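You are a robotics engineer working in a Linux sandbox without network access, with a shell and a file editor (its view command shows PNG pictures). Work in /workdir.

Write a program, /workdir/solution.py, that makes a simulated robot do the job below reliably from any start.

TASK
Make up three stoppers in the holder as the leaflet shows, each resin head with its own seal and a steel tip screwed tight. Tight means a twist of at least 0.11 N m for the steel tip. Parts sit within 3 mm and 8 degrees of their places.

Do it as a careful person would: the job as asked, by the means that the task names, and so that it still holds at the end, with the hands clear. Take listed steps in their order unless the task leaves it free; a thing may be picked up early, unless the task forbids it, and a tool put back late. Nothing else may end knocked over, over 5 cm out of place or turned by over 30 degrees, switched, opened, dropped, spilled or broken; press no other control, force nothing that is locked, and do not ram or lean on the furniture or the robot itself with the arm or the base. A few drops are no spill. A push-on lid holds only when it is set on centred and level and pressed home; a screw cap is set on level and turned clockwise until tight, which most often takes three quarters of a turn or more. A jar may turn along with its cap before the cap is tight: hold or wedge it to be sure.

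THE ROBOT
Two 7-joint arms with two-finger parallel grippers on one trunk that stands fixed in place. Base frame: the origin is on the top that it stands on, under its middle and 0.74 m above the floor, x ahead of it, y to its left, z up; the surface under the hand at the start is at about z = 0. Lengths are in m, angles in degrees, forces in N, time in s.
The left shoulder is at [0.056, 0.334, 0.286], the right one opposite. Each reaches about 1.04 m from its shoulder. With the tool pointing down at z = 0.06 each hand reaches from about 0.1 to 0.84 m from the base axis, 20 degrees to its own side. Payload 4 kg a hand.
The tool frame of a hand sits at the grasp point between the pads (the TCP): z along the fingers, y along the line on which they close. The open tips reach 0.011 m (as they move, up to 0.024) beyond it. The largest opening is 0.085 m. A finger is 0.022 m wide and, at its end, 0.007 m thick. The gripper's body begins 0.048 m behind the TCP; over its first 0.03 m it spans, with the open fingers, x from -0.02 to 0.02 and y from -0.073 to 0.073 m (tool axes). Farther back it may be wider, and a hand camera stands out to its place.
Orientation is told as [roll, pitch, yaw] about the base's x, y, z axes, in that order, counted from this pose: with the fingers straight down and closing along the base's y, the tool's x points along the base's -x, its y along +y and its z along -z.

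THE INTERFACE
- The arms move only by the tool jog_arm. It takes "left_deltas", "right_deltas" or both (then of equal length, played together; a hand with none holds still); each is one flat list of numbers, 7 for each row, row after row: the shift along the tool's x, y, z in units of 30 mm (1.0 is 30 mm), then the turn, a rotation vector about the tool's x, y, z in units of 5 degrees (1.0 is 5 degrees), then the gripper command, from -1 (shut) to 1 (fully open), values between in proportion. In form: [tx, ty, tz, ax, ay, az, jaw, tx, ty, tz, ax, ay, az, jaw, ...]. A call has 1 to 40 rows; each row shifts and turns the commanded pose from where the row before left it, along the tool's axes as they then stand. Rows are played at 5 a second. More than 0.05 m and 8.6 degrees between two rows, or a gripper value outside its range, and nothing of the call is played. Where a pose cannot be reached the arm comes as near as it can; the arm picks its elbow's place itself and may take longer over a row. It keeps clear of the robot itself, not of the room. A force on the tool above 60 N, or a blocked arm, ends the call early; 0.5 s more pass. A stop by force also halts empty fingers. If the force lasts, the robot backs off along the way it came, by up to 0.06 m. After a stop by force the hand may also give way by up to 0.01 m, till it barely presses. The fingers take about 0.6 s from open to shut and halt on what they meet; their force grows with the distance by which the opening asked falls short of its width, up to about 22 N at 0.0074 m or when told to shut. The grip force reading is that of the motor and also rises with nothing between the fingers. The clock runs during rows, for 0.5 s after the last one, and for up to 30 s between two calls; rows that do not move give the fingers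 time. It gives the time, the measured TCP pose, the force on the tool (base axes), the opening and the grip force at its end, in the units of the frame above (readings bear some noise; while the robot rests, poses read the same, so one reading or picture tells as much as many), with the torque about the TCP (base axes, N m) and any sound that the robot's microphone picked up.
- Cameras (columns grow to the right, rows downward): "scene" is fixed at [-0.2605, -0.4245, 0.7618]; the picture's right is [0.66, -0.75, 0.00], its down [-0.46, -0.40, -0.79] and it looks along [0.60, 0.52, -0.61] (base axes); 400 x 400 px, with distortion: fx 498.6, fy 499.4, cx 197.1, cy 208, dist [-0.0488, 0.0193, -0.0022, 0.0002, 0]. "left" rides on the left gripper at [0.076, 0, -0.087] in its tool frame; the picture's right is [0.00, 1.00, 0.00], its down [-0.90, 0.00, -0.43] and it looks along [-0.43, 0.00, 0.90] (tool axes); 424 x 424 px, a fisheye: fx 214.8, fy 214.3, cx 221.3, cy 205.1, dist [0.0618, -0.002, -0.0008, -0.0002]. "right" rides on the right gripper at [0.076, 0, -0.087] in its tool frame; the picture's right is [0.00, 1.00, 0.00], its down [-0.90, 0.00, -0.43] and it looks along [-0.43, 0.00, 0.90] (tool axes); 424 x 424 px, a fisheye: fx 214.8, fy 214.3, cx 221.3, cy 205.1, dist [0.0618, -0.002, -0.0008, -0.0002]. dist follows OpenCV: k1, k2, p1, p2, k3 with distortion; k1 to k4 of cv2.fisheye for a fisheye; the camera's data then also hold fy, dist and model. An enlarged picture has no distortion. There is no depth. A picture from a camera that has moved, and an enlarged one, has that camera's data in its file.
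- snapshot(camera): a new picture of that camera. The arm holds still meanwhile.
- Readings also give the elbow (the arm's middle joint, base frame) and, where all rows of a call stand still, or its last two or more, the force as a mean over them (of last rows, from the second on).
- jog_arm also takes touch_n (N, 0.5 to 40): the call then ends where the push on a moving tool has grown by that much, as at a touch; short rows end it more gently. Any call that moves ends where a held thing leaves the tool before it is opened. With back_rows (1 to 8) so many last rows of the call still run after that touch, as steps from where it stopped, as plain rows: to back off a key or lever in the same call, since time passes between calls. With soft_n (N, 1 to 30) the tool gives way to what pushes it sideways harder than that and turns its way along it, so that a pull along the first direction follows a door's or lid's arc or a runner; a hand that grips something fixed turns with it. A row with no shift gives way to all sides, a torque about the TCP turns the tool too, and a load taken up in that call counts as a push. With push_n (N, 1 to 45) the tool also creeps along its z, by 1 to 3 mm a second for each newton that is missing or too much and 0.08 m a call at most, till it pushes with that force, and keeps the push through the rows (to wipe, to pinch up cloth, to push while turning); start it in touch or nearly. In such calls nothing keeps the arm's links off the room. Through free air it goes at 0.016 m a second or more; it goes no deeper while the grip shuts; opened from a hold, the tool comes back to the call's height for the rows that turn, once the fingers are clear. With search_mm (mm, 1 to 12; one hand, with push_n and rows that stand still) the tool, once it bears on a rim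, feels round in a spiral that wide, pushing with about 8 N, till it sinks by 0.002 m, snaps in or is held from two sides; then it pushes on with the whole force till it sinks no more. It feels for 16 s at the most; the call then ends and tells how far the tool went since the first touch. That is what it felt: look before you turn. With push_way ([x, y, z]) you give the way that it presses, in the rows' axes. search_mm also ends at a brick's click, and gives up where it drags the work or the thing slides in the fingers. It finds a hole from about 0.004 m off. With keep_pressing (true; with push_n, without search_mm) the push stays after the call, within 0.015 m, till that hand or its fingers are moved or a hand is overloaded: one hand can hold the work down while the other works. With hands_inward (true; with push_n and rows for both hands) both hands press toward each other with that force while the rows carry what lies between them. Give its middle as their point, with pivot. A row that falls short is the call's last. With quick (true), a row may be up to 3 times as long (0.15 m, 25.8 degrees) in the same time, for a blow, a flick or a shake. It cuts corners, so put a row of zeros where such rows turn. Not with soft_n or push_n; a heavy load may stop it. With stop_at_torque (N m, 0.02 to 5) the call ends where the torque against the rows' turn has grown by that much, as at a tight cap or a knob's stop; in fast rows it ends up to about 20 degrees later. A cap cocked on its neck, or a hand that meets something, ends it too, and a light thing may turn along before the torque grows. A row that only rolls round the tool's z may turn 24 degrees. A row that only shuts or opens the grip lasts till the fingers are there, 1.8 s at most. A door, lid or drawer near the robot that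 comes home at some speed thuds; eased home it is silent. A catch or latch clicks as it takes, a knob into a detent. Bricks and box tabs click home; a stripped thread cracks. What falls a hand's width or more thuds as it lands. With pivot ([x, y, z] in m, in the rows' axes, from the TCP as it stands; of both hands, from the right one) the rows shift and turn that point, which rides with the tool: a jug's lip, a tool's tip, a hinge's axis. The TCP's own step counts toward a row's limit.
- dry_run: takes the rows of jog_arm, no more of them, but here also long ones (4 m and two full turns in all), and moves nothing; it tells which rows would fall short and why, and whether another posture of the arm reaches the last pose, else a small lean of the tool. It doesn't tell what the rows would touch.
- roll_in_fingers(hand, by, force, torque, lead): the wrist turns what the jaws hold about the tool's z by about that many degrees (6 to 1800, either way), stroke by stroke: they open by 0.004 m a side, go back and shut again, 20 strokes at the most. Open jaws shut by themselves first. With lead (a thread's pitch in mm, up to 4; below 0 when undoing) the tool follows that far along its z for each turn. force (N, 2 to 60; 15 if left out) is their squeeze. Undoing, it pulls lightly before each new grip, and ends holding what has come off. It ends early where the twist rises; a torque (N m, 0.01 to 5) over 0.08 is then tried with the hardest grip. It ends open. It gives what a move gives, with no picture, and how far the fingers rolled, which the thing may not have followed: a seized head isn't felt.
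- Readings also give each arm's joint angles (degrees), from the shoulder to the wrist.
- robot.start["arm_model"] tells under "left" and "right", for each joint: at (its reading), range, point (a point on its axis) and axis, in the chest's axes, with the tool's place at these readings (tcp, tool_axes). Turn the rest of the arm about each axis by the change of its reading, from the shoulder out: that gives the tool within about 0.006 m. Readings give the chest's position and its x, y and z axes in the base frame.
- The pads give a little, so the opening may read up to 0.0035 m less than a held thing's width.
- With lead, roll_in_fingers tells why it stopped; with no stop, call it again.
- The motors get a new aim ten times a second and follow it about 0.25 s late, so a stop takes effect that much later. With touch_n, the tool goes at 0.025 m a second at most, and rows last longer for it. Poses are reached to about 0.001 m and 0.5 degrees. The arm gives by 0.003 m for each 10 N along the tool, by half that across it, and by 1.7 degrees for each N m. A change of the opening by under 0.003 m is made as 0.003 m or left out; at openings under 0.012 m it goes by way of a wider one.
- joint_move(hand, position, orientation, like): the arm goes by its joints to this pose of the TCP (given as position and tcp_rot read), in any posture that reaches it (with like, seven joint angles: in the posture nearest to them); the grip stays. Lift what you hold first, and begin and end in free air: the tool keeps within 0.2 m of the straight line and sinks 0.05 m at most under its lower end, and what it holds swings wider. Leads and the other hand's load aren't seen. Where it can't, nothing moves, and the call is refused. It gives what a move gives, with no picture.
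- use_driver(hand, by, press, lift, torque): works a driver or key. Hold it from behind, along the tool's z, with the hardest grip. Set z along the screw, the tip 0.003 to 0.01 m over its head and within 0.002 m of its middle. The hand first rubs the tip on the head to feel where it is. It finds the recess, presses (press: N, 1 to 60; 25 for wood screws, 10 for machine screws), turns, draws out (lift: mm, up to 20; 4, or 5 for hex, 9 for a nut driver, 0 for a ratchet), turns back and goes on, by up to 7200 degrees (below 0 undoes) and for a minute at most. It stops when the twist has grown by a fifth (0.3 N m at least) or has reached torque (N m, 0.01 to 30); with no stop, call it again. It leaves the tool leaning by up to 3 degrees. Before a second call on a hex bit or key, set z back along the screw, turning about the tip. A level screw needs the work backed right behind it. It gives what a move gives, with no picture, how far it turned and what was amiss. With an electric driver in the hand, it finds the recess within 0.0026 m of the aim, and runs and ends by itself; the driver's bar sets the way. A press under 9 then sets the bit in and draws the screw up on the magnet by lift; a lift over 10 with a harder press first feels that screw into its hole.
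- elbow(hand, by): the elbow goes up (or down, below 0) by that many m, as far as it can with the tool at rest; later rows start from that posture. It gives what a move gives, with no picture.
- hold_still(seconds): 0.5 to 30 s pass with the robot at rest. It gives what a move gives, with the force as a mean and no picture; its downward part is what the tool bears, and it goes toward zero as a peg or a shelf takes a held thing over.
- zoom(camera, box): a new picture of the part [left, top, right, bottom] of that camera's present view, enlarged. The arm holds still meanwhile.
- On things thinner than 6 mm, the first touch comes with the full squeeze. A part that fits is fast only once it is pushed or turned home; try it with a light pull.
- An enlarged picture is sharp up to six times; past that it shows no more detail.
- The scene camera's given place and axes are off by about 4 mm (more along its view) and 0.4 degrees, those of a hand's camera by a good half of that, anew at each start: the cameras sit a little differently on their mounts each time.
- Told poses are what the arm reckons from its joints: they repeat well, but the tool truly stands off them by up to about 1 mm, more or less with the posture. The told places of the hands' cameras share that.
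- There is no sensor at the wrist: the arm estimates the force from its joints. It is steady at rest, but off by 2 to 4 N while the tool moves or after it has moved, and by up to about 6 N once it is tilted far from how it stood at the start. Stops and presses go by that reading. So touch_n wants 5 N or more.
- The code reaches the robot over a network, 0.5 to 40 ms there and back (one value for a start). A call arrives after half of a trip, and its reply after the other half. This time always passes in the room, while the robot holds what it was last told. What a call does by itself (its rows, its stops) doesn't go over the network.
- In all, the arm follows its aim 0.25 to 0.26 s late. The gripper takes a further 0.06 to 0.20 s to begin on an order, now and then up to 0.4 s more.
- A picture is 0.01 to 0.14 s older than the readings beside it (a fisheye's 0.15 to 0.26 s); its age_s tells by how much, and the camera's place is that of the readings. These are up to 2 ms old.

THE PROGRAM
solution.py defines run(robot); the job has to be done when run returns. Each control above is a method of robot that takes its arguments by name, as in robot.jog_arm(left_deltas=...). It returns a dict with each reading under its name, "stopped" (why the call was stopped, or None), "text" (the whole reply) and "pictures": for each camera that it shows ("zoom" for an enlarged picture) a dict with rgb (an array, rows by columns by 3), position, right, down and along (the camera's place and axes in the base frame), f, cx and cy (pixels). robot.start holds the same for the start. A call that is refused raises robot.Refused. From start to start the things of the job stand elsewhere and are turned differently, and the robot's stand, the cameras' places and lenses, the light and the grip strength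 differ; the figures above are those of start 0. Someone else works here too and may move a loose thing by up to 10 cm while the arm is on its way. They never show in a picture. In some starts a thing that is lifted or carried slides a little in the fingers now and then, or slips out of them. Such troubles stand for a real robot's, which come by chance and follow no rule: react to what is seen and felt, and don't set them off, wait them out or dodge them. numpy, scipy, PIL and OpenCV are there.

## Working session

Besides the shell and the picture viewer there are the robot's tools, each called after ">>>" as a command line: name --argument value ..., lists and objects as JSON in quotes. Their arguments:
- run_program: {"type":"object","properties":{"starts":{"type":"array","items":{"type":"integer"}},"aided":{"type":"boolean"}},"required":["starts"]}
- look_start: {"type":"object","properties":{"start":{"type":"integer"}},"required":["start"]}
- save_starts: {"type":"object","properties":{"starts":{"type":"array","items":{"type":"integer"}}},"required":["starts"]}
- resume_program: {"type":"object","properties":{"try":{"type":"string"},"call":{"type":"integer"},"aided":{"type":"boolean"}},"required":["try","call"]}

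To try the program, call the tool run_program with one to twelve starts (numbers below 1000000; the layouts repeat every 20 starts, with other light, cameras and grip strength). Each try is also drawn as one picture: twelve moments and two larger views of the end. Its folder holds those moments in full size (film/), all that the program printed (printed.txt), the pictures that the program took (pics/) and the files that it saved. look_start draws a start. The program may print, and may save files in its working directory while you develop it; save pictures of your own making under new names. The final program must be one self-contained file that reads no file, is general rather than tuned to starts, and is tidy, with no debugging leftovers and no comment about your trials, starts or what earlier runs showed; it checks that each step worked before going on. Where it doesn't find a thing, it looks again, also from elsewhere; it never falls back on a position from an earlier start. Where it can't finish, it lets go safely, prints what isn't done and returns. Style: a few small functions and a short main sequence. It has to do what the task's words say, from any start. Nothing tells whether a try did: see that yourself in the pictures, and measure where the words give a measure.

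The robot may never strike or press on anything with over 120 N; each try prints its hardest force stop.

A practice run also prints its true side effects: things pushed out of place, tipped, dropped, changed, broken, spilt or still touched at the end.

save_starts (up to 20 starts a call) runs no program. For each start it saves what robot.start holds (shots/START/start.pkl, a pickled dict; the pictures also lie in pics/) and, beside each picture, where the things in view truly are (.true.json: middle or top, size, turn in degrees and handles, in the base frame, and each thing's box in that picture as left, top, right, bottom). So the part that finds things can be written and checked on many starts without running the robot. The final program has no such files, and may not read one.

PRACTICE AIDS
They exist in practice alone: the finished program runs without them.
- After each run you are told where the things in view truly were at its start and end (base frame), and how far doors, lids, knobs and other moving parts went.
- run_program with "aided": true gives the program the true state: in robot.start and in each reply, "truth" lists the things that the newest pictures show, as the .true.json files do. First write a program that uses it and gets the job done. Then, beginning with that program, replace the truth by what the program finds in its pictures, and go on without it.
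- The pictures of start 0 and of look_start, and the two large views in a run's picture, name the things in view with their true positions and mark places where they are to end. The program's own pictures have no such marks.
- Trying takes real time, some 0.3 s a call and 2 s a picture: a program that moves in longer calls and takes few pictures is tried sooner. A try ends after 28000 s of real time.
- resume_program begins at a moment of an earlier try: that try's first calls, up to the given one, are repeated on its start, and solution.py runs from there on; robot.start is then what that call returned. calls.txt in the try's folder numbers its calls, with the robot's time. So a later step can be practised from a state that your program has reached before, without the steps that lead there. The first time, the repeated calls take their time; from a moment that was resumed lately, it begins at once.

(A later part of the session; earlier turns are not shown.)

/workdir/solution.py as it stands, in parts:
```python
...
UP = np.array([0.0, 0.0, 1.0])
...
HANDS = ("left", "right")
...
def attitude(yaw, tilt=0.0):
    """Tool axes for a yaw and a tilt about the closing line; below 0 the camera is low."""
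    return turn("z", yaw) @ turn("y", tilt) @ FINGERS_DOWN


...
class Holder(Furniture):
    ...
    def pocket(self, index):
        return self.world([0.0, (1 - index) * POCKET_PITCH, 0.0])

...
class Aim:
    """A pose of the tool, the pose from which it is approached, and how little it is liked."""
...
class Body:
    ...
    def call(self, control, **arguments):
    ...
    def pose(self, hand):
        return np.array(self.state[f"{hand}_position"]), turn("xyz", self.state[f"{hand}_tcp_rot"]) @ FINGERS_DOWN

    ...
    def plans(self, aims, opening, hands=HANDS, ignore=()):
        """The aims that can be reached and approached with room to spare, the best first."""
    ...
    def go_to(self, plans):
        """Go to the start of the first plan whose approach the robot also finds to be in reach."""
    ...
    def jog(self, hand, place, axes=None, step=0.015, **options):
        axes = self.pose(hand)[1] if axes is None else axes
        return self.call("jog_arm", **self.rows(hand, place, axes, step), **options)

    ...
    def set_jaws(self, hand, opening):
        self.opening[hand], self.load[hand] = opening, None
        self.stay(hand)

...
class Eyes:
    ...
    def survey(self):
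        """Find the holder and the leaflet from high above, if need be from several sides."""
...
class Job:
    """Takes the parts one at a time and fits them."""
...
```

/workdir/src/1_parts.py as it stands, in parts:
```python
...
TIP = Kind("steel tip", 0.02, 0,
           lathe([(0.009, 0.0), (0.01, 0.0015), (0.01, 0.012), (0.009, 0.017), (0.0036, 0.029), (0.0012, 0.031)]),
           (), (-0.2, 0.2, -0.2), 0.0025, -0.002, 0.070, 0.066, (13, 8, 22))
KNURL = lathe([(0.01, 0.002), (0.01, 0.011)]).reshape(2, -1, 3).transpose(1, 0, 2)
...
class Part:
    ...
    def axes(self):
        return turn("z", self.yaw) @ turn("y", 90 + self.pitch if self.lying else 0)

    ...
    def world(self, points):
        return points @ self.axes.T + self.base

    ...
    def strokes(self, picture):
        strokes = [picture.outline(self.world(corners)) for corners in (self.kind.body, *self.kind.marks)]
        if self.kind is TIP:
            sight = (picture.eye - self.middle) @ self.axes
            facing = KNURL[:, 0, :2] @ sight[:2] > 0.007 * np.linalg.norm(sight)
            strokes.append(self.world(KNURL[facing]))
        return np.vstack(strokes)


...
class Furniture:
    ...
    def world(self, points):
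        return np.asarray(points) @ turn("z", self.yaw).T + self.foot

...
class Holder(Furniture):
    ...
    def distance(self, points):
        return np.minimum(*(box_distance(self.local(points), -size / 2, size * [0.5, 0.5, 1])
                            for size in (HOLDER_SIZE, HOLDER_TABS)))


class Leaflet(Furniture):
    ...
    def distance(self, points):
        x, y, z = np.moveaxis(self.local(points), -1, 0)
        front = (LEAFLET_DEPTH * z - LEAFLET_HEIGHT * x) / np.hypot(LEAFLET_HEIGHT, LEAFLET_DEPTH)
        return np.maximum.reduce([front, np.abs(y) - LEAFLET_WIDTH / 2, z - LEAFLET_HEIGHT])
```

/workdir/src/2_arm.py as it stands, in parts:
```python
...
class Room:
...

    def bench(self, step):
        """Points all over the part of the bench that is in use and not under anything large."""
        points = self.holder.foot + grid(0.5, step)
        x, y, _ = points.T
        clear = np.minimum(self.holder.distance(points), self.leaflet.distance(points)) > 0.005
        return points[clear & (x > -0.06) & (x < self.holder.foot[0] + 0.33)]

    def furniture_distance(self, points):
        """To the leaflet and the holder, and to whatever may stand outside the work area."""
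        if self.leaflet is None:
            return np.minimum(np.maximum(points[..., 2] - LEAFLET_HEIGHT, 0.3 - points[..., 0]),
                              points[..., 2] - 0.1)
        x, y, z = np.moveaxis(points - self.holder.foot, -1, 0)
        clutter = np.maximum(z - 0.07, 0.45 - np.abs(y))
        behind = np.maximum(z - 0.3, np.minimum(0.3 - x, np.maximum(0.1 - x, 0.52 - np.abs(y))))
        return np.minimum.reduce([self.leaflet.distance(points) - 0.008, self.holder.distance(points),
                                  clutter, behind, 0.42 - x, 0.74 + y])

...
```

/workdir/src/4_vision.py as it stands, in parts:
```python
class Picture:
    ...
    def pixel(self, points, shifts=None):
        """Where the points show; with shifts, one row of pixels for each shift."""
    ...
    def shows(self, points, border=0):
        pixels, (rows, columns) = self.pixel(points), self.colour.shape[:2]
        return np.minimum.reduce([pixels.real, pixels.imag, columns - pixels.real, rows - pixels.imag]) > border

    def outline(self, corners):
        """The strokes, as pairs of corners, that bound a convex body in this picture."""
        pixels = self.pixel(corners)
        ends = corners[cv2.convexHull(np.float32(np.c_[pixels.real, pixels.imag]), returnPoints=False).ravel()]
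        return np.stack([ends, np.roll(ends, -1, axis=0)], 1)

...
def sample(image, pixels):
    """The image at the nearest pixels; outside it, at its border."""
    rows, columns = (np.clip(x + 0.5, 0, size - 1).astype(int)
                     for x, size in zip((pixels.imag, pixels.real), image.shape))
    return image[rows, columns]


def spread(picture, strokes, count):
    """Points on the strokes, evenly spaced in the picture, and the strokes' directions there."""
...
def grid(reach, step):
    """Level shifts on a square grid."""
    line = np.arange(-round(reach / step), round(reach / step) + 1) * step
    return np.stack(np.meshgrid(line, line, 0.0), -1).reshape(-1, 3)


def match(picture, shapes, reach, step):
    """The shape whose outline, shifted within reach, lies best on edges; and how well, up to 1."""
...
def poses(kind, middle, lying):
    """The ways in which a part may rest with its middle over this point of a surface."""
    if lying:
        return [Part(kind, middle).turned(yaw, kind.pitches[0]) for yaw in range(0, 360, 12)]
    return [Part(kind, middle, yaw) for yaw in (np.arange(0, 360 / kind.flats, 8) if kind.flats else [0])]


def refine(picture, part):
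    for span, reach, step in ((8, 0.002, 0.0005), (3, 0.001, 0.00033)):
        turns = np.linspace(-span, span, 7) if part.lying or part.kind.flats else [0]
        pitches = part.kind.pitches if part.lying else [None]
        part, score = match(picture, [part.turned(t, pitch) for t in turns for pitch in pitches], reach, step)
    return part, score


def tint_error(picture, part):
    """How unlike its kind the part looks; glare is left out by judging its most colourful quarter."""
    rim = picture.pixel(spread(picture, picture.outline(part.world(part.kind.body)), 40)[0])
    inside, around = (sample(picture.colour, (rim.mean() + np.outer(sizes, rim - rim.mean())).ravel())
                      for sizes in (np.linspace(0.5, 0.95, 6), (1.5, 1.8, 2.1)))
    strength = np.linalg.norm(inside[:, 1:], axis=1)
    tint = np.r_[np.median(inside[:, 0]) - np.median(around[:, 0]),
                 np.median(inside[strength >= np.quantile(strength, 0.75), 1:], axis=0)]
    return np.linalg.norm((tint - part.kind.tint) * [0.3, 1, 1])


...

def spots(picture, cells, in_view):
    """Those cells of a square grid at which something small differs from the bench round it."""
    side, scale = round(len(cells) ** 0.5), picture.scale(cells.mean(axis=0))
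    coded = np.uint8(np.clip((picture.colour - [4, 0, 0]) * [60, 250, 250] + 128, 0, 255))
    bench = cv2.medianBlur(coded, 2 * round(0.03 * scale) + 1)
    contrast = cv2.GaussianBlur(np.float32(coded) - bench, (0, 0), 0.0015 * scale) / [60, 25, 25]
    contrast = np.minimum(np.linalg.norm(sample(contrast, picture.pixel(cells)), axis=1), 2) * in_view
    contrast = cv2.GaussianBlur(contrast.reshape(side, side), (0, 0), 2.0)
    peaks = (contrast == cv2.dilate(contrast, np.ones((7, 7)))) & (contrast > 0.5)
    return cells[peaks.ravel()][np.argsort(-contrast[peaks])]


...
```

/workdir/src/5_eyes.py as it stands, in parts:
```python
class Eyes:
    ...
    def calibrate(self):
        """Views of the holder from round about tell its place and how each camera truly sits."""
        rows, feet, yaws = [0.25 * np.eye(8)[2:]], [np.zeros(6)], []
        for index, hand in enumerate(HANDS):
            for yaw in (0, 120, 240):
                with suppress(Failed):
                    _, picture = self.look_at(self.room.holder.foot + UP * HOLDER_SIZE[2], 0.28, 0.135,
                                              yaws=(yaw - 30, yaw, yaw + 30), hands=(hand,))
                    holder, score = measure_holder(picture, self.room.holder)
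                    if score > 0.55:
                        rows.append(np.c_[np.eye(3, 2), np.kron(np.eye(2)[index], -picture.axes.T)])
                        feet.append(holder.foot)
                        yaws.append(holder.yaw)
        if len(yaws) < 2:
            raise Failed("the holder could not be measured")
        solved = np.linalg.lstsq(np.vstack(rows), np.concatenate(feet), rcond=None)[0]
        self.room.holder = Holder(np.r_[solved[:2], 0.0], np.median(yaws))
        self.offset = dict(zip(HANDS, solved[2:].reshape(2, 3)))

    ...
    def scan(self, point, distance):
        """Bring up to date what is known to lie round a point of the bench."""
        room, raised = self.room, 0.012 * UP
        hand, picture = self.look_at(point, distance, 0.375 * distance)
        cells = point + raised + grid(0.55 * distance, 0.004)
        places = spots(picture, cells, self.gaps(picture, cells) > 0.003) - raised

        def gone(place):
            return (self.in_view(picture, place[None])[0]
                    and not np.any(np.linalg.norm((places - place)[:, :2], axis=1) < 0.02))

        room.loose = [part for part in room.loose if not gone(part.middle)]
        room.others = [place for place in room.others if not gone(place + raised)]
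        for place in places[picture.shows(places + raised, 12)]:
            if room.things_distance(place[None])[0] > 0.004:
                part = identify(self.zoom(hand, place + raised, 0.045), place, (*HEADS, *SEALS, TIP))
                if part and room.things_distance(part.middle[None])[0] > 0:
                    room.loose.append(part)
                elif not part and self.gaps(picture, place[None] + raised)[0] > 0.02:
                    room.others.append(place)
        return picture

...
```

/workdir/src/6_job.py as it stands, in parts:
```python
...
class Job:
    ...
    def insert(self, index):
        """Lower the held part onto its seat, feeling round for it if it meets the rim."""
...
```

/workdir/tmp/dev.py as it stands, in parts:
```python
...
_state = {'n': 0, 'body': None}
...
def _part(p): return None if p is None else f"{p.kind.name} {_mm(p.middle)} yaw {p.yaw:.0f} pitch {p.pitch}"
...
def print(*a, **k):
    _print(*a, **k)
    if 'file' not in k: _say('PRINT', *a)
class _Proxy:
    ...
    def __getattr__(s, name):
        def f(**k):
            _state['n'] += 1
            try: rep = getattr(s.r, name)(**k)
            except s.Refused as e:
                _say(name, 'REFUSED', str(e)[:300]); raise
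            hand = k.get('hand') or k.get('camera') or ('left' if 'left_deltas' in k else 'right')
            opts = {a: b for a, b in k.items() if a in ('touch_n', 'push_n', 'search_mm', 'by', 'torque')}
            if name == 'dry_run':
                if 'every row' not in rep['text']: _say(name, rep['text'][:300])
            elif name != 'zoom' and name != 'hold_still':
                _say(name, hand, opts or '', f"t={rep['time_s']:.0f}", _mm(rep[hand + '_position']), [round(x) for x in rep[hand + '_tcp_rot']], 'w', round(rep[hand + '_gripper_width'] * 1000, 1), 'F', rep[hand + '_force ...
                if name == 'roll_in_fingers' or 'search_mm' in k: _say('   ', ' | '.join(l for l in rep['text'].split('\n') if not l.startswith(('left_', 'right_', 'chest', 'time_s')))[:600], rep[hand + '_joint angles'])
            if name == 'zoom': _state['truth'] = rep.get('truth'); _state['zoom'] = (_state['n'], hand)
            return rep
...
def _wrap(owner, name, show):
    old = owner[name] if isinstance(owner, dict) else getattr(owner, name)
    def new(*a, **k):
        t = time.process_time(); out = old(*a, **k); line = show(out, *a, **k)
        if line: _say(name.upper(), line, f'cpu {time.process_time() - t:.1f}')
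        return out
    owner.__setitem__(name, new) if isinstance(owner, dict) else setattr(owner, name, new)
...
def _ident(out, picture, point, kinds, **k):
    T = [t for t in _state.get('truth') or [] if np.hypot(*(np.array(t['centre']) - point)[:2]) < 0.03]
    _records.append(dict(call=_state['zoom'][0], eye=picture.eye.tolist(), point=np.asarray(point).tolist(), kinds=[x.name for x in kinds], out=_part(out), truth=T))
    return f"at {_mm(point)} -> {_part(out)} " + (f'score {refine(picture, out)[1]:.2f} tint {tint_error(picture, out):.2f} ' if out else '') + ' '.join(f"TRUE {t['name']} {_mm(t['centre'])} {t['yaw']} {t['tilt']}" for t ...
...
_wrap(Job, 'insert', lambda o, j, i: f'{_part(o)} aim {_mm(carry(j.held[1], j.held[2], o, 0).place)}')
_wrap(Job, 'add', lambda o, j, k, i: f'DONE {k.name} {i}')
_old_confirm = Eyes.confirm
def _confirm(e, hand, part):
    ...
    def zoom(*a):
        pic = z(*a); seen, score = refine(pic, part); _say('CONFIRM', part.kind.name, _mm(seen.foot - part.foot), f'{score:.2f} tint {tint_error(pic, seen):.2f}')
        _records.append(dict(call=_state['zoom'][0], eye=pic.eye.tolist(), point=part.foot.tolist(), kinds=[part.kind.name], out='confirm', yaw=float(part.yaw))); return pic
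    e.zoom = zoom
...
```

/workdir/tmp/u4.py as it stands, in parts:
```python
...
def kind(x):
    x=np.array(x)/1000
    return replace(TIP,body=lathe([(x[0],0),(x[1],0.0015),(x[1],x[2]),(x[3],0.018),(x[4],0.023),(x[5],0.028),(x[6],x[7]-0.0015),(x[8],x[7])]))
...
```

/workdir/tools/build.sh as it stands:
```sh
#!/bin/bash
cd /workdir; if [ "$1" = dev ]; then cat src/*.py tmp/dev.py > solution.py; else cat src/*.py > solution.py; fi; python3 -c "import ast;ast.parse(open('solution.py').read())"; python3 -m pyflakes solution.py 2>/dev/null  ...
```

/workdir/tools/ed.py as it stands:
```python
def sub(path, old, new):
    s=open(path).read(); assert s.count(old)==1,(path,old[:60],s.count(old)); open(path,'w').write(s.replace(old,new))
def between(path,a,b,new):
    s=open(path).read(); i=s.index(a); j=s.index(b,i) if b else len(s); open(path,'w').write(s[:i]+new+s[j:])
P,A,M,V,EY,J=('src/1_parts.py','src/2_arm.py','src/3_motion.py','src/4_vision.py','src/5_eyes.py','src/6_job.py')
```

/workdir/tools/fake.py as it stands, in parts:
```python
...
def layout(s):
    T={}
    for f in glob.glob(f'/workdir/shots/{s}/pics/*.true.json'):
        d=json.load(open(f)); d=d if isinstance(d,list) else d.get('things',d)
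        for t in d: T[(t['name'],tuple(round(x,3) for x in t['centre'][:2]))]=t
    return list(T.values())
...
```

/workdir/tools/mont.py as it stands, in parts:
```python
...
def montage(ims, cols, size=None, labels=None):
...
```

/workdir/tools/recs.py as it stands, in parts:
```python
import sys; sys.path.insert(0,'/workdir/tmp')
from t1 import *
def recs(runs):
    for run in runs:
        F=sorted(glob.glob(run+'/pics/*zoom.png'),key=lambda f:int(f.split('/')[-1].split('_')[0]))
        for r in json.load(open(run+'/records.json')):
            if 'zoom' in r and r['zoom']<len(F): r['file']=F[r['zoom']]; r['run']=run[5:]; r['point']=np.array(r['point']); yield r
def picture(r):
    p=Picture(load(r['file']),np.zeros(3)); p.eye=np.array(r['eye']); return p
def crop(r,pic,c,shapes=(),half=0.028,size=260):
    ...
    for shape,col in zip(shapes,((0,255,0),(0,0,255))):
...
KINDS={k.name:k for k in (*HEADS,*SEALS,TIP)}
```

```bash
cd /workdir && python3 - <<'E'
import sys; sys.path.insert(0,'tools')
from ed import *
sub(P,'''            sight = (picture.eye - self.middle) @ self.axes
            facing = KNURL[:, 0, :2] @ sight[:2] > 0.007 * np.linalg.norm(sight)
''','''            sight = (picture.eye - self.middle) @ self.axes
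            facing = KNURL[:, 0, :2] @ sight[:2] > 0.006 * np.linalg.norm(sight[:2]) + 0.001 * np.linalg.norm(sight)
''')
E
cat > tmp/u5.py <<'E'
import sys; sys.path.insert(0,'tools')
from recs import *
def shine(picture,part):
    rim = picture.pixel(spread(picture, picture.outline(part.world(part.kind.body)), 40)[0])
    inside, around = (sample(picture.colour, (rim.mean() + np.outer(sizes, rim - rim.mean())).ravel()) for sizes in (np.linspace(0.1, 0.95, 12), (1.5, 1.8, 2.1)))
    b=lambda x:x[:,2]-x[:,1]
    return np.quantile(b(inside),0.93)-np.median(b(around))
for r in recs(sys.argv[1:]):
    T=r.get('truth') or []
    if r['out']=='confirm' or 812<r['call']: continue
    if (T and T[0]['name']=='steel tip') or (not T and r['call']<340):
        pic=picture(r); o=[]
        for lying in (0,1):
            p,s=refine(pic,match(pic,poses(TIP,r['point'],lying),0.014,0.001)[0]); o.append(f"{s:.2f} t{tint_error(pic,p):.2f} sh{shine(pic,p):.2f} "+(str(((p.middle-T[0]['centre'])*1000)[:2].round(0)) if T else ''))
        print(r['call'],'--' if not T else 'U ' if T[0]['tilt']<10 else 'L ',f"d{np.linalg.norm(pic.eye-r['point']):.2f}",' | '.join(o))
E
python3 tmp/u5.py runs/013_start9
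```

```text
63 -- d0.51 0.20 t0.17 sh-0.13  | 0.23 t0.19 sh-0.00 
68 -- d0.53 0.05 t0.25 sh-0.05  | 0.26 t0.24 sh0.02 
69 -- d0.53 0.20 t0.25 sh-0.03  | 0.30 t0.25 sh0.00 
75 L  d0.49 0.32 t0.07 sh0.41 [2. 2.] | 0.64 t0.05 sh0.41 [-1. -2.]
76 L  d0.49 0.32 t0.06 sh0.35 [-2.  2.] | 0.56 t0.08 sh0.36 [ 1. -3.]
80 -- d0.51 0.19 t0.17 sh-0.15  | 0.20 t0.17 sh-0.01 
81 -- d0.52 0.20 t0.21 sh0.33  | 0.29 t0.21 sh0.33 
82 -- d0.53 0.18 t0.21 sh0.30  | 0.22 t0.20 sh0.29 
83 -- d0.52 0.10 t0.14 sh-0.03  | 0.18 t0.15 sh-0.07 
88 -- d0.53 0.14 t0.22 sh0.32  | 0.16 t0.13 sh0.34 
92 L  d0.50 0.25 t0.07 sh0.39 [-5.  1.] | 0.62 t0.03 sh0.40 [-1. -3.]
93 -- d0.50 0.14 t0.06 sh0.11  | 0.28 t0.34 sh0.01 
208 L  d0.19 0.26 t0.08 sh0.38 [-6.  5.] | 0.56 t0.08 sh0.39 [-0.  1.]
221 L  d0.17 0.31 t0.03 sh0.41 [3. 3.] | 0.64 t0.09 sh0.42 [-1.  2.]
238 L  d0.17 0.33 t0.08 sh0.45 [-1. -2.] | 0.53 t0.06 sh0.46 [-0. -1.]
252 L  d0.17 0.31 t0.08 sh0.46 [-0. -1.] | 0.62 t0.07 sh0.47 [-0. -1.]
269 L  d0.17 0.31 t0.15 sh0.46 [4. 2.] | 0.59 t0.14 sh0.46 [2. 2.]
273 L  d0.17 0.34 t0.11 sh0.47 [3. 8.] | 0.59 t0.12 sh0.47 [2. 1.]
292 U  d0.19 0.28 t0.14 sh0.24 [ 1. -0.] | 0.25 t0.13 sh0.29 [6. 3.]
333 -- d0.44 0.15 t0.17 sh-0.06  | 0.19 t0.16 sh-0.04 
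338 -- d0.44 0.07 t0.07 sh0.07  | 0.18 t0.17 sh-0.06 
381 U  d0.45 0.51 t0.13 sh0.28 [-1.  0.] | 0.34 t0.12 sh0.30 [-3.  5.]
386 U  d0.19 0.35 t0.12 sh0.19 [-1. -1.] | 0.30 t0.12 sh0.31 [ 5. -1.]
413 L  d0.16 0.25 t0.10 sh0.50 [8. 6.] | 0.49 t0.08 sh0.51 [3. 0.]
417 L  d0.42 0.28 t0.07 sh0.40 [4. 2.] | 0.56 t0.05 sh0.39 [ 2. -2.]
422 L  d0.16 0.28 t0.10 sh0.49 [9. 7.] | 0.52 t0.07 sh0.51 [ 2. -0.]
426 L  d0.42 0.30 t0.06 sh0.40 [3. 2.] | 0.57 t0.05 sh0.39 [ 1. -2.]
431 L  d0.16 0.23 t0.09 sh0.50 [7. 6.] | 0.49 t0.05 sh0.51 [ 2. -0.]
435 L  d0.42 0.32 t0.07 sh0.40 [4. 2.] | 0.58 t0.07 sh0.40 [ 2. -1.]
440 L  d0.17 0.31 t0.08 sh0.51 [ 3. -1.] | 0.50 t0.06 sh0.51 [2. 0.]
460 U  d0.19 0.29 t0.12 sh0.31 [-0.  0.] | 0.24 t0.11 sh0.32 [-2. -4.]
467 U  d0.42 0.37 t0.12 sh0.39 [1. 0.] | 0.16 t0.11 sh0.29 [ 5. -5.]
592 L  d0.17 0.32 t0.04 sh0.40 [ 2. -2.] | 0.59 t0.06 sh0.41 [-1.  0.]
612 U  d0.20 0.37 t0.16 sh0.25 [ 1. -0.] | 0.38 t0.16 sh0.26 [-0.  5.]
777 U  d0.33 0.43 t0.09 sh0.35 [1. 0.] | 0.26 t0.10 sh0.36 [ 7. -2.]
781 U  d0.19 0.34 t0.12 sh0.34 [-1. -1.] | 0.27 t0.12 sh0.36 [ 5. -2.]
786 U  d0.43 0.43 t0.11 sh0.36 [ 2. -1.] | 0.22 t0.10 sh0.33 [ 5. -5.]
790 U  d0.19 0.33 t0.12 sh0.34 [-1. -1.] | 0.26 t0.12 sh0.37 [ 5. -2.]
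796 U  d0.43 0.41 t0.12 sh0.34 [ 2. -1.] | 0.24 t0.11 sh0.28 [ 5. -6.]
800 U  d0.19 0.35 t0.12 sh0.31 [-1. -1.] | 0.24 t0.12 sh0.32 [ 5. -4.]
806 U  d0.43 0.49 t0.11 sh0.37 [ 0. -1.] | 0.22 t0.10 sh0.25 [ 4. -6.]
810 U  d0.19 0.32 t0.12 sh0.32 [-1. -0.] | 0.26 t0.11 sh0.37 [ 5. -2.]
```

```bash
cd /workdir && python3 - <<'E'
import sys; sys.path.insert(0,'tools')
from ed import *
sub(P,"> 0.006 * np.linalg.norm(sight[:2]) + 0.001 * np.linalg.norm(sight)","> 0.007 * np.linalg.norm(sight)")
between(V,'def tint_error','def spots','''def colours(picture, part, inmost):
    """Samples of the colour within a part's outline, from this share of its size outward, and round it."""
    rim = picture.pixel(spread(picture, picture.outline(part.world(part.kind.body)), 40)[0])
    return [sample(picture.colour, (rim.mean() + np.outer(sizes, rim - rim.mean())).ravel())
            for sizes in (np.arange(inmost, 0.96, 0.09), (1.5, 1.8, 2.1))]


def tint_error(picture, part):
    """How unlike its kind the part looks; glare is left out by judging its most colourful quarter."""
    inside, around = colours(picture, part, 0.5)
    strength = np.linalg.norm(inside[:, 1:], axis=1)
    tint = np.r_[np.median(inside[:, 0]) - np.median(around[:, 0]),
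                 np.median(inside[strength >= np.quantile(strength, 0.75), 1:], axis=0)]
    return np.linalg.norm((tint - part.kind.tint) * [0.3, 1, 1])


def steel_bonus(picture, tip):
    """A tip mirrors the bench, so it stands out faintly when upright; but it always has a bluish sheen."""
    inside, around = (colour[:, 2] - colour[:, 1] for colour in colours(picture, tip, 0.14))
    sheen = np.quantile(inside, 0.95) - np.median(around)
    return (0.0 if tip.lying else 0.13) - 2 * max(0.15 - sheen, 0)


def identify(picture, point, kinds, reach=0.014):
    """The part that rests near this point of a surface, if it is of one of these kinds."""
    found = []
    for kind in kinds:
        for lying in (False, True):
            part, score = refine(picture, match(picture, poses(kind, point, lying), reach, 0.001)[0])
            score += steel_bonus(picture, part) if kind is TIP else 0.0
            found.append((part, score - max(tint_error(picture, part) - 0.2, 0)))
    part, score = max(found, key=lambda pair: pair[1])
    return part if score > 0.38 else None


''')
between(A,'    def bench(self, step):','    def furniture_distance','''    def in_use(self, points):
        """Whether these points are over the part of the bench on which parts may lie."""
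        x, y, _ = (points - self.holder.foot).T
        return (points[:, 0] > -0.08) & (x < 0.33) & (np.abs(y) < 0.48)

    def bench(self, step):
        """Points all over the part of the bench that is in use and not under anything large."""
        points = self.holder.foot + grid(0.5, step)
        clear = np.minimum(self.holder.distance(points), self.leaflet.distance(points)) > 0.005
        return points[clear & self.in_use(points)]

''')
sub(EY,"for place in places[picture.shows(places + raised, 12)]:","for place in places[picture.shows(places + raised, 12) & room.in_use(places)]:")
sub(EY,"[0.25 * np.eye(8)[2:]]","[0.1 * np.eye(8)[2:]]")
D='tmp/dev.py'
sub(D,"_state['zoom'] = (_state['n'], hand)","_state['zoom'] = (_state['n'], hand); _state['z'] = _state.get('z', -1) + 1")
sub(D,"_records.append(dict(call=_state['zoom'][0], eye=picture.eye.tolist()","_records.append(dict(zoom=_state['z'], call=_state['zoom'][0], eye=picture.eye.tolist()")
sub(D,"_records.append(dict(call=_state['zoom'][0], eye=pic.eye.tolist()","_records.append(dict(zoom=_state['z'], call=_state['zoom'][0], eye=pic.eye.tolist()")
sub(D,"_wrap(Job, 'add',","_wrap(Job, 'put_down', lambda o, j, p: f'{_part(j.room.loose[-1])} tilt {np.degrees(np.arcsin(j.held[2].axes[2,0])):.0f}')\n_wrap(Job, 'add',")
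E
python3 - <<'E'
import sys; sys.path.insert(0,'/workdir/tools')
from fake import *
P=[]
for n in range(20):
    T=layout(n); fb=[t for t in T if t['name']=='funnel block']; c=np.array(fb[0]['centre'][:2])-[0.12,0.435] if fb else np.array([0.22,-0.225])
    P+=[[*(np.array(t['centre'][:2])-c),t['centre'][0]] for t in T if any(k in t['name'] for k in('resin h','seal','steel tip'))]
print(np.min(P,0),np.max(P,0))
E
cat > tools/sum.sh <<'E'
#!/bin/bash
# short summary of dev runs
for r in "$@"; do echo "== $r: calls $(tail -1 $r/log.txt)"; grep -e PRINT -e REFUSED -e Traceback -e dry_run $r/log.txt | cut -c1-${W:-170}; done
E
chmod +x tools/sum.sh; tools/build.sh dev
```

```text
[-0.225 -0.391  0.045] [0.215 0.34  0.535]
```

>>> run_program --starts '[2,8,17,18]' --aided true

```text
start 2: the program ran to its end; ended at 1116 s after 480 calls; force stops 0; side effects: none; picture: runs/014_start2/film.png
truly, at the start (base frame, m): square resin head middle [0.072, -0.088, 0.028], turned 134.0 degrees; ribbed seal middle [0.345, -0.332, 0.011], turned -35.0 degrees; six-sided resin head middle [0.12, 0.04, 0.028], turned 116.0 degrees; ribbed seal middle [0.335, -0.221, 0.011], turned 122.0 degrees; eight-sided resin head middle [0.144, -0.1, 0.028], turned -120.0 degrees; ribbed seal middle [0.14, -0.232, 0.011], turned 65.0 degrees; steel tip middle [0.268, -0.458, 0.009], turned -32.0 degrees; steel tip middle [0.299, 0.115, 0.009], turned -145.0 degrees; steel tip middle [0.163, -0.291, 0.009], turned -165.0 degrees; lid middle [0.565, -0.705, 0.173], turned -115.0 degrees; spray can middle [0.565, -0.705, 0.089], turned -115.0 degrees; leaflet middle [0.515, -0.238, 0.133], turned -90.0 degrees; pouring funnel middle [0.34, 0.21, 0.027], turned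 90.0 degrees; gloss paint tin middle [0.535, -0.825, 0.059], turned -80.0 degrees; funnel block middle [0.34, 0.21, 0.01], turned -90.0 degrees; thumb nut middle [0.235, 0.17, 0.008], turned 90.0 degrees
truly, at the end (base frame, m): square resin head middle [0.22, -0.153, 0.043], turned -179.0 degrees; ribbed seal middle [0.22, -0.153, 0.052], turned -2.0 degrees; six-sided resin head middle [0.22, -0.225, 0.043], turned 151.0 degrees; ribbed seal middle [0.221, -0.225, 0.052], turned 159.0 degrees; eight-sided resin head middle [0.22, -0.297, 0.043], turned -137.0 degrees; ribbed seal middle [0.221, -0.297, 0.052], turned 91.0 degrees; steel tip middle [0.22, -0.225, 0.078], turned -106.0 degrees; steel tip middle [0.22, -0.153, 0.078], turned -179.0 degrees; steel tip middle [0.22, -0.297, 0.078], turned -48.0 degrees; mould box base middle [0.22, 0.545, 0.049], turned -90.0 degrees; faceted stopper pattern middle [0.165, 0.325, 0.023], turned -90.0 degrees
Trying again: the eight-sided head is no longer where it was.
Trying again: the white seal is no longer where it was.
Trying again: the white seal is no longer where it was.
Trying again: the steel tip is no longer where it was.
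Trying again: the steel tip slipped out of the fingers.
Trying again: the steel tip can't be taken where it lies.
Trying again: the steel tip can't be taken where it lies.
Trying again: the steel tip can't be taken where it lies.
Trying again: the steel tip slipped out of the fingers.
All three stoppers are made up.

start 8: the program ran to its end; ended at 410 s after 240 calls; force stops 0; side effects: none; picture: runs/014_start8/film.png
truly, at the start (base frame, m): square resin head middle [0.263, 0.163, 0.028], turned 2.0 degrees; ribbed seal middle [0.099, -0.173, 0.011], turned -79.0 degrees; six-sided resin head middle [0.073, 0.087, 0.028], turned -119.0 degrees; ribbed seal middle [0.085, -0.121, 0.011], turned 112.0 degrees; eight-sided resin head middle [0.147, 0.109, 0.028], turned 138.0 degrees; steel tip middle [0.076, -0.059, 0.009], turned 3.0 degrees; steel tip middle [0.165, -0.041, 0.009], turned 84.0 degrees; steel tip middle [0.298, -0.166, 0.009], turned -133.0 degrees; leaflet middle [0.466, -0.136, 0.133], turned -77.0 degrees; pouring funnel middle [0.34, 0.36, 0.027], turned 90.0 degrees; funnel block middle [0.34, 0.36, 0.01], turned -90.0 degrees; locating dome middle [0.375, 0.44, 0.009], turned 90.0 degrees; locating dome middle [0.32, 0.44, 0.009], turned 90.0 degrees; thumb nut middle [0.235, 0.32, 0.008], turned 90.0 degrees; ball stopper pattern middle [0.245, 0.395, 0.022], turned -90.0 degrees; locating dome middle [0.375, 0.495, 0.009], turned 90.0 degrees
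truly, at the end (base frame, m): square resin head middle [0.22, -0.002, 0.043], turned 0.0 degrees; ribbed seal middle [0.221, -0.002, 0.052], turned -78.0 degrees; six-sided resin head middle [0.22, -0.075, 0.043], turned -150.0 degrees; ribbed seal middle [0.219, -0.076, 0.052], turned 126.0 degrees; eight-sided resin head middle [0.22, -0.147, 0.043], turned -180.0 degrees; ribbed seal middle [0.219, -0.147, 0.052], turned 146.0 degrees; steel tip middle [0.093, -0.146, 0.009], turned -75.0 degrees; steel tip middle [0.165, -0.041, 0.009], turned 84.0 degrees; steel tip middle [0.265, -0.281, 0.009], turned 110.0 degrees; faceted stopper pattern middle [0.165, 0.475, 0.023], turned -90.0 degrees; pointed stopper pattern middle [0.165, 0.395, 0.025], turned -90.0 degrees; mould box base middle [0.22, 0.695, 0.049], turned -90.0 degrees; drum stopper pattern middle [0.245, 0.475, 0.02], turned -90.0 degrees; thumb nut middle [0.165, 0.32, 0.008], turned 90.0 degrees; ball stopper pattern middle [0.245, 0.395, 0.022], turned -90.0 degrees
Trying again: the white seal is no longer where it was.
Trying again: the white seal is no longer where it was.
Trying again: no posture reaches the place.
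Trying again: no posture reaches the place.
Trying again: no posture reaches the place.
Trying again: no posture reaches the place.
Trying again: no posture reaches the place.
Trying again: no posture reaches the place.
Trying again: no posture reaches the place.
Trying again: no posture reaches the place.
Trying again: no posture reaches the place.
Trying again: no posture reaches the place.
Stopping: the steel tip could not be fitted. Not done: steel tip in the square head's pocket; steel tip in the six-sided head's pocket; steel tip in the eight-sided head's pocket.

start 17: the program ran to its end; ended at 355 s after 232 calls; force stops 0; side effects: none; picture: runs/014_start17/film.png
truly, at the start (base frame, m): square resin head middle [0.083, -0.107, 0.028], turned -3.0 degrees; ribbed seal middle [0.393, -0.381, 0.011], turned -2.0 degrees; six-sided resin head middle [0.258, 0.016, 0.028], turned 157.0 degrees; ribbed seal middle [0.138, -0.362, 0.011], turned -25.0 degrees; eight-sided resin head middle [0.361, -0.038, 0.028], turned 26.0 degrees; ribbed seal middle [0.34, -0.285, 0.011], turned 131.0 degrees; steel tip middle [0.343, -0.389, 0.009], turned 98.0 degrees; steel tip middle [0.395, -0.435, 0.009], turned 27.0 degrees; steel tip middle [0.414, -0.281, 0.009], turned 108.0 degrees; lid middle [0.615, -0.755, 0.173], turned -115.0 degrees; spray can middle [0.615, -0.755, 0.089], turned -115.0 degrees; leaflet middle [0.564, -0.275, 0.133], turned -90.0 degrees; pouring funnel middle [0.39, 0.16, 0.027], turned 90.0 degrees; funnel block middle [0.39, 0.16, 0.01], turned -90.0 degrees; gloss paint tin middle [0.585, -0.875, 0.059], turned -80.0 degrees; locating dome middle [0.425, 0.24, 0.009], turned 90.0 degrees
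truly, at the end (base frame, m): square resin head middle [0.27, -0.203, 0.043], turned 0.0 degrees; ribbed seal middle [0.27, -0.204, 0.052], turned -13.0 degrees; six-sided resin head middle [0.27, -0.275, 0.043], turned 150.0 degrees; ribbed seal middle [0.138, -0.362, 0.011], turned -25.0 degrees; eight-sided resin head middle [0.27, -0.347, 0.043], turned 0.0 degrees; ribbed seal middle [0.34, -0.285, 0.011], turned 131.0 degrees; steel tip middle [0.343, -0.389, 0.009], turned 98.0 degrees; steel tip middle [0.395, -0.435, 0.009], turned 27.0 degrees; steel tip middle [0.414, -0.281, 0.009], turned 108.0 degrees
Trying again: no posture reaches the place.
Trying again: no posture reaches the place.
Trying again: no posture reaches the place.
Trying again: no posture reaches the place.
Trying again: no posture reaches the place.
Trying again: no posture reaches the place.
Trying again: no posture reaches the place.
Trying again: no posture reaches the place.
Trying again: no posture reaches the place.
Trying again: no posture reaches the place.
Trying again: no posture reaches the place.
Trying again: no posture reaches the place.
Stopping: the white seal could not be fitted. Not done: steel tip in the square head's pocket; white seal in the six-sided head's pocket; steel tip in the six-sided head's pocket; red seal in the eight-sided head's pocket; steel tip in the eight-sided head's pocket.

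start 18: the program ran to its end; ended at 698 s after 374 calls; force stops 0; side effects: none; picture: runs/014_start18/film.png
truly, at the start (base frame, m): square resin head middle [0.085, 0.017, 0.028], turned 87.0 degrees; ribbed seal middle [0.331, -0.434, 0.011], turned -165.0 degrees; six-sided resin head middle [0.125, -0.196, 0.028], turned 12.0 degrees; ribbed seal middle [0.382, -0.368, 0.011], turned 113.0 degrees; eight-sided resin head middle [0.424, 0.095, 0.028], turned -167.0 degrees; ribbed seal middle [0.255, -0.376, 0.011], turned -79.0 degrees; steel tip middle [0.363, -0.105, 0.009], turned 145.0 degrees; steel tip middle [0.045, -0.178, 0.009], turned -132.0 degrees; steel tip middle [0.281, -0.457, 0.009], turned 101.0 degrees; lid middle [0.615, -0.655, 0.173], turned -115.0 degrees; spray can middle [0.615, -0.655, 0.089], turned -115.0 degrees; leaflet middle [0.563, -0.16, 0.133], turned -90.0 degrees; gloss paint tin middle [0.585, -0.775, 0.059], turned -80.0 degrees; thumb nut middle [0.285, 0.22, 0.008], turned 90.0 degrees; pouring funnel middle [0.39, 0.26, 0.027], turned 90.0 degrees; funnel block middle [0.39, 0.26, 0.01], turned -90.0 degrees
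truly, at the end (base frame, m): square resin head middle [0.27, -0.103, 0.043], turned 91.0 degrees; ribbed seal middle [0.27, -0.103, 0.052], turned -119.0 degrees; six-sided resin head middle [0.27, -0.175, 0.043], turned 30.0 degrees; ribbed seal middle [0.27, -0.175, 0.052], turned 128.0 degrees; eight-sided resin head middle [0.27, -0.247, 0.043], turned 180.0 degrees; ribbed seal middle [0.27, -0.248, 0.052], turned -92.0 degrees; steel tip middle [0.27, -0.103, 0.078], turned 11.0 degrees; steel tip middle [0.045, -0.178, 0.009], turned -132.0 degrees; steel tip middle [0.281, -0.457, 0.009], turned 101.0 degrees; faceted stopper pattern middle [0.215, 0.375, 0.023], turned -90.0 degrees; mould box base middle [0.27, 0.595, 0.049], turned -90.0 degrees
Trying again: the white seal is no longer where it was.
Trying again: the white seal is no longer where it was.
Trying again: the steel tip is no longer where it was.
Trying again: the steel tip slipped out of the fingers.
Trying again: the steel tip is no longer where it was.
Trying again: the steel tip is no longer where it was.
Trying again: the steel tip is no longer where it was.
Trying again: the steel tip is no longer where it was.
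Trying again: the steel tip is no longer where it was.
Stopping: the steel tip could not be fitted. Not done: steel tip in the six-sided head's pocket; steel tip in the eight-sided head's pocket.
```

```bash
cd /workdir && for s in 2 8 17 18; do echo == $s; grep -e CALIB -e REFUSED -e dry_run runs/014_start$s/log.txt | cut -c1-330 | awk '!s[substr($0,7,60)]++' | head -6; grep -e 'None TRUE' runs/014_start$s/log.txt | grep -e seal -e tip -e head| cut -c1-150; done
```

```text
== 2
[22] joint_move REFUSED it found no way there; nothing moved
[46] CALIBRATE [220.4, -224.8, 0.0] -0.15 [[1.1, 1.8, 0.8], [3.1, 1.2, -6.0]] cpu 1.6
[427] joint_move REFUSED it found no way there; nothing moved
[119] IDENTIFY at [143.9, -98.7, 0.0] -> None TRUE eight-sided resin head [144.0, -100.0, 28.0] -120.0 0 cpu 0.1
[160] IDENTIFY at [335.9, -221.8, 0.0] -> None TRUE ribbed seal [335.0, -221.0, 11.0] 122.0 0 cpu 0.1
[168] IDENTIFY at [336.4, -220.8, 0.0] -> None TRUE ribbed seal [335.0, -221.0, 11.0] 122.0 0 cpu 0.1
[210] IDENTIFY at [162.2, -291.5, 0.0] -> None TRUE steel tip [163.0, -291.0, 9.0] -165.0 103 cpu 0.1
== 8
[52] CALIBRATE [220.3, -75.6, 0.0] 0.05 [[1.6, 3.2, -3.3], [-1.1, 1.0, -8.7]] cpu 1.5
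[226] joint_move REFUSED it found no way there; nothing moved
[146] IDENTIFY at [83.8, -122.4, 0.0] -> None TRUE ribbed seal [85.0, -121.0, 11.0] 112.0 0 cpu 0.1
[155] IDENTIFY at [85.8, -120.1, 0.0] -> None TRUE ribbed seal [85.0, -121.0, 11.0] 112.0 0 cpu 0.1
== 17
[50] CALIBRATE [269.4, -274.2, 0.0] 0.05 [[0.0, 2.4, -5.5], [0.7, -1.0, -9.1]] cpu 1.4
[166] joint_move REFUSED it found no way there; nothing moved
[168] dry_run left hand would fall short: row 1, 2, 3, 4 (row 1: the arm would meet the robot's body; short by 0.009 m and 0.0 degrees; no clear posture reaches the last pose from here; it does with the tool turned by [-10.0, 11.0, 3.0] degrees about the base axes)
== 18
[45] CALIBRATE [270.0, -174.5, 0.0] 0.00 [[-1.3, 3.3, -10.1], [0.6, 1.9, -3.4]] cpu 1.4
[171] IDENTIFY at [383.0, -366.0, 0.0] -> None TRUE ribbed seal [382.0, -368.0, 11.0] 113.0 0 cpu 0.1
[179] IDENTIFY at [382.6, -366.5, 0.0] -> None TRUE ribbed seal [382.0, -368.0, 11.0] 113.0 0 cpu 0.1
[231] IDENTIFY at [363.0, -104.5, 0.0] -> None TRUE steel tip [363.0, -105.0, 9.0] 145.0 98 cpu 0.1
[296] IDENTIFY at [42.6, -175.7, 0.0] -> None TRUE steel tip [45.0, -178.0, 9.0] -132.0 103 cpu 0.1
[310] IDENTIFY at [43.5, -171.5, 0.0] -> None TRUE steel tip [45.0, -178.0, 9.0] -132.0 103 cpu 0.1
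[324] IDENTIFY at [43.5, -176.0, 0.0] -> None TRUE steel tip [45.0, -178.0, 9.0] -132.0 103 cpu 0.1
[339] IDENTIFY at [43.3, -171.5, 0.0] -> None TRUE steel tip [45.0, -178.0, 9.0] -132.0 103 cpu 0.1
[354] IDENTIFY at [43.3, -175.8, 0.0] -> None TRUE steel tip [45.0, -178.0, 9.0] -132.0 103 cpu 0.1
```

```bash
cd /workdir && cat > tmp/u6.py <<'E'
import sys; sys.path.insert(0,'tools')
from recs import *
ims=[];labs=[]
for r in recs(sys.argv[1:]):
    T=[t for t in r.get('truth') or [] if any(k in t['name'] for k in('seal','steel tip','resin head'))]
    if T and r['out'] is None:
        pic=picture(r); T.sort(key=lambda t:np.linalg.norm((t['centre']-r['point'])[:2])); c=np.array(T[0]['centre'])
        best=[]
        for k in r['kinds']:
            p,s=refine(pic,match(pic,poses(KINDS[k],r['point'],T[0]['tilt']>10),0.014,0.001)[0]); best.append((s-max(tint_error(pic,p)-0.2,0),s,p))
        _,s,p=max(best,key=lambda b:b[0])
        ims.append(crop(r,pic,c,[p],0.04,260)); labs.append(f"{r['run'][9:]}:{r['call']} {p.kind.name[:3]} s{s:.2f} t{tint_error(pic,p):.2f}"+(f" b{steel_bonus(pic,p):.2f}" if p.kind is TIP else ''))
print(len(ims)); cv2.imwrite('tmp/a.png',montage(ims[:18],6,None,labs[:18]))
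E
python3 tmp/u6.py runs/014*
```

```text
14
```

View /workdir/tmp/a.png

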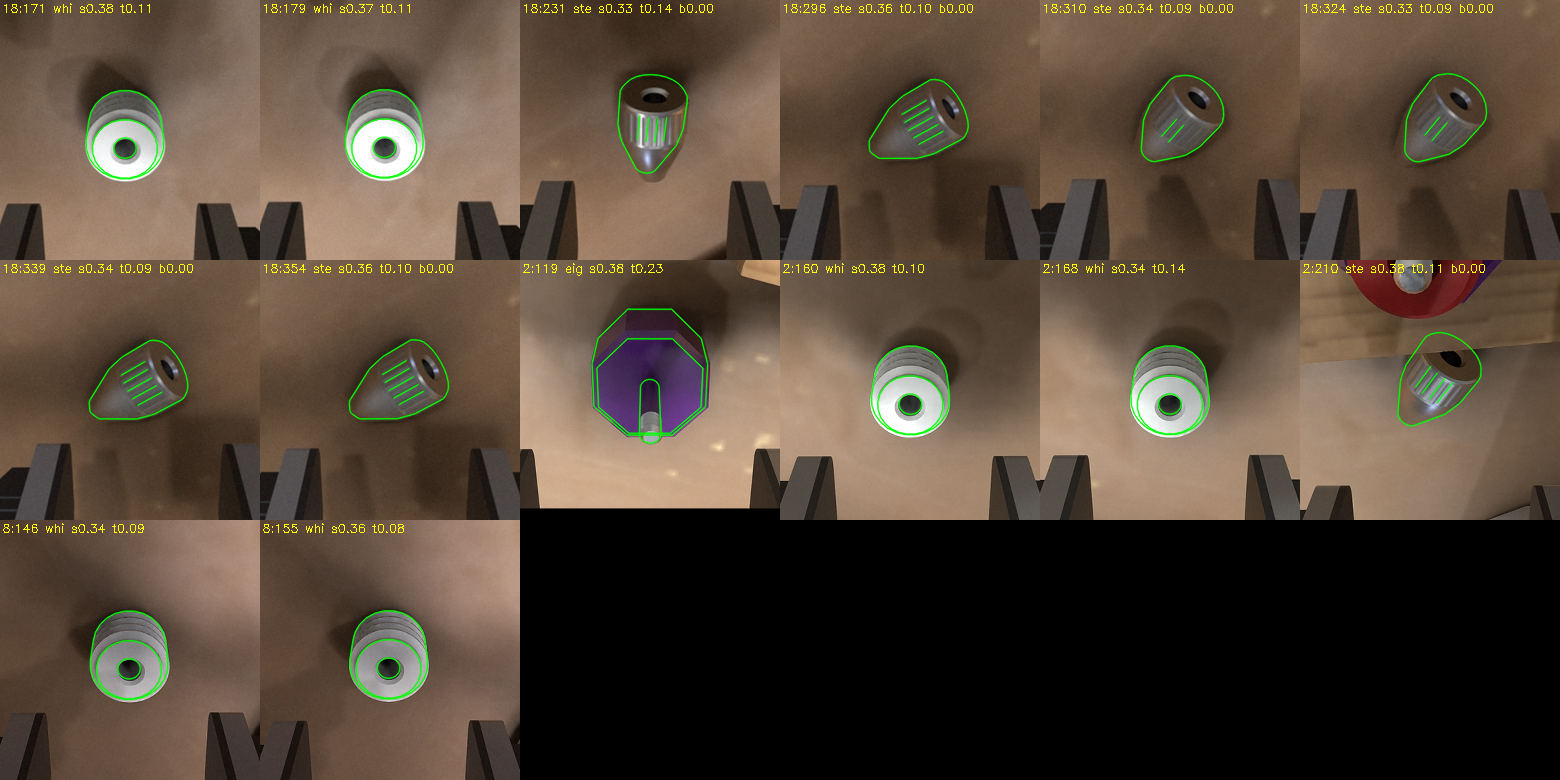

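```bash
cd /workdir && sed -n '/^\[16[0-9]\]/,/^\[176\]/p' runs/014_start17/log.txt | cut -c1-200 | head -22; echo; sed -n '/^\[20[0-9]\]/,$p' runs/014_start8/log.txt | grep -v jog_arm | cut -c1-170 | head -24
cat src/*.py > solution.py; cat >> solution.py <<'E'

def run(robot):
    job=Job(robot); b=job.body
    for hand in HANDS:
        x, y, z = b.pose(hand)[0]
        for place in ((x - 0.03, y, max(z, 0.33)), (0.32, y, 0.35)): b.jog(hand, np.array(place), step=0.03)
    job.eyes.survey(); h=job.room.holder
    b.set_jaws('right',0.0)
    for name,p in (('top',h.world([0.027,-0.036,0])),('top',h.world([-0.027,0.036,0])),('bench',h.world([-0.07,0.0,0])),('floor',h.pocket(1)),('tab',h.world([0,-0.125,0]))):
        pl=b.go_to(b.plans([Aim(p+0.07*UP,attitude(y),np.zeros(3)) for y in (0,180)],0.0,('right',)))
        o=[]
        for k in range(2):
            r=b.jog('right',p+0.015*UP,None,0.0015,touch_n=6); r=b.call('hold_still',seconds=1); o.append((round(r['right_position'][2]*1000,1),r['right_force'][2])); b.jog('right',b.pose('right')[0]+0.006*UP)
        b.jog('right',p+0.08*UP); print(name,o)
E
```

```text
[160] joint_move right  t=291 [156.3, -585.6, 219.8] [-1, 0, 170] w 34.0 F [0.5, -0.3, -0.1]  
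[161] joint_move right  t=293 [-76.3, -568.9, 263.6] [5, 0, 150] w 34.0 F [-1.0, -1.0, 1.2]  
[162] joint_move left  t=297 [243.7, 723.9, 392.2] [-4, 23, -148] w 48.1 F [1.8, 1.7, -1.2]  
[163] joint_move left  t=300 [594.2, 460.7, 552.2] [32, 31, -140] w 48.1 F [-2.7, 2.2, -2.3]  
[164] joint_move left  t=303 [537.2, -31.8, 720.8] [63, 5, -156] w 48.1 F [-1.2, 0.2, -0.5]  
[165] joint_move left  t=306 [427.6, -286.1, 413.6] [34, -12, -172] w 48.1 F [-1.1, 1.8, 1.9]  
[166] joint_move REFUSED it found no way there; nothing moved
[167] joint_move left  t=308 [148.2, -361.6, 102.7] [0, -15, -180] w 48.1 F [-2.0, 0.6, -0.7]  
[168] dry_run left hand would fall short: row 1, 2, 3, 4 (row 1: the arm would meet the robot's body; short by 0.009 m and 0.0 degrees; no clear posture reaches the last pose from here; it does with t
[169] joint_move left  t=309 [255.1, -428.1, 99.7] [12, 6, 167] w 48.1 F [-2.2, 1.3, 0.4]  
[170] joint_move left  t=312 [448.4, -562.8, 262.6] [-37, 56, 90] w 48.1 F [-0.4, -0.3, -1.4]  
[171] joint_move left  t=315 [363.2, -652.9, 427.3] [-94, -5, 17] w 48.1 F [-2.7, -0.6, 0.5]  
[172] joint_move left  t=317 [180.6, -639.8, 338.3] [-39, -74, -70] w 48.1 F [-4.1, 1.0, 0.5]  
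[173] joint_move left  t=320 [167.2, -464.5, 136.9] [17, -26, -172] w 48.1 F [-1.6, 1.8, 1.7]  
[174] joint_move REFUSED it found no way there; nothing moved
[174] PRINT Trying again: no posture reaches the place.
[175] joint_move REFUSED it found no way there; nothing moved
[176] joint_move left  t=322 [148.2, -361.2, 103.1] [0, -15, 180] w 48.1 F [-0.1, 0.5, -0.3]  

[201] IDENTIFY at [296.8, -167.6, 0.0] -> steel tip [298.1, -166.3, 9.0] yaw 277 pitch 13 score 0.61 tint 0.10 TRUE steel tip [298.0, -166.0, 9.0] -133.0 103 cpu 0.1
[205] joint_move left  t=348 [303.5, -216.6, 77.3] [-1, -16, 41] w 19.7 F [1.4, 2.8, -1.1]  
[206] joint_move left  t=351 [269.5, -281.7, 87.6] [0, -22, -20] w 19.7 F [1.1, 2.6, -0.9]  
[210] PUT_DOWN steel tip [266.1, -280.4, 9.0] yaw 160 pitch 13 tilt -22 cpu 0.0
[211] joint_move left  t=363 [224.5, -186.3, 156.1] [-4, -2, 50] w 35.9 F [-0.1, 2.3, -0.8]  
[212] joint_move left  t=366 [143.4, -128.9, 112.9] [4, -8, 85] w 35.9 F [-0.5, 2.4, 1.3]  
[213] joint_move left  t=368 [68.5, -63.5, 87.5] [0, -22, 122] w 35.9 F [2.0, 2.4, 2.8]  
[216] IDENTIFY at [74.5, -60.1, 0.0] -> steel tip [76.3, -58.9, 9.3] yaw 2 pitch 8 score 0.55 tint 0.10 TRUE steel tip [76.0, -59.0, 9.0] 3.0 98 cpu 0.1
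[220] joint_move left  t=380 [83.3, -113.6, 88.8] [-4, -12, 54] w 30.8 F [0.2, 4.1, -0.6]  
[221] joint_move left  t=383 [90.2, -138.8, 87.0] [0, -22, -20] w 30.8 F [3.0, 3.2, 0.4]  
[225] PUT_DOWN steel tip [88.5, -145.5, 9.3] yaw 220 pitch 8 tilt -22 cpu 0.1
[226] joint_move REFUSED it found no way there; nothing moved
[226] PRINT Trying again: no posture reaches the place.
[227] joint_move REFUSED it found no way there; nothing moved
[227] PRINT Trying again: no posture reaches the place.
[228] joint_move REFUSED it found no way there; nothing moved
[228] PRINT Trying again: no posture reaches the place.
[229] joint_move REFUSED it found no way there; nothing moved
[229] PRINT Trying again: no posture reaches the place.
[230] joint_move REFUSED it found no way there; nothing moved
[230] PRINT Trying again: no posture reaches the place.
[231] joint_move REFUSED it found no way there; nothing moved
[231] PRINT Trying again: no posture reaches the place.
[232] joint_move REFUSED it found no way there; nothing moved
```

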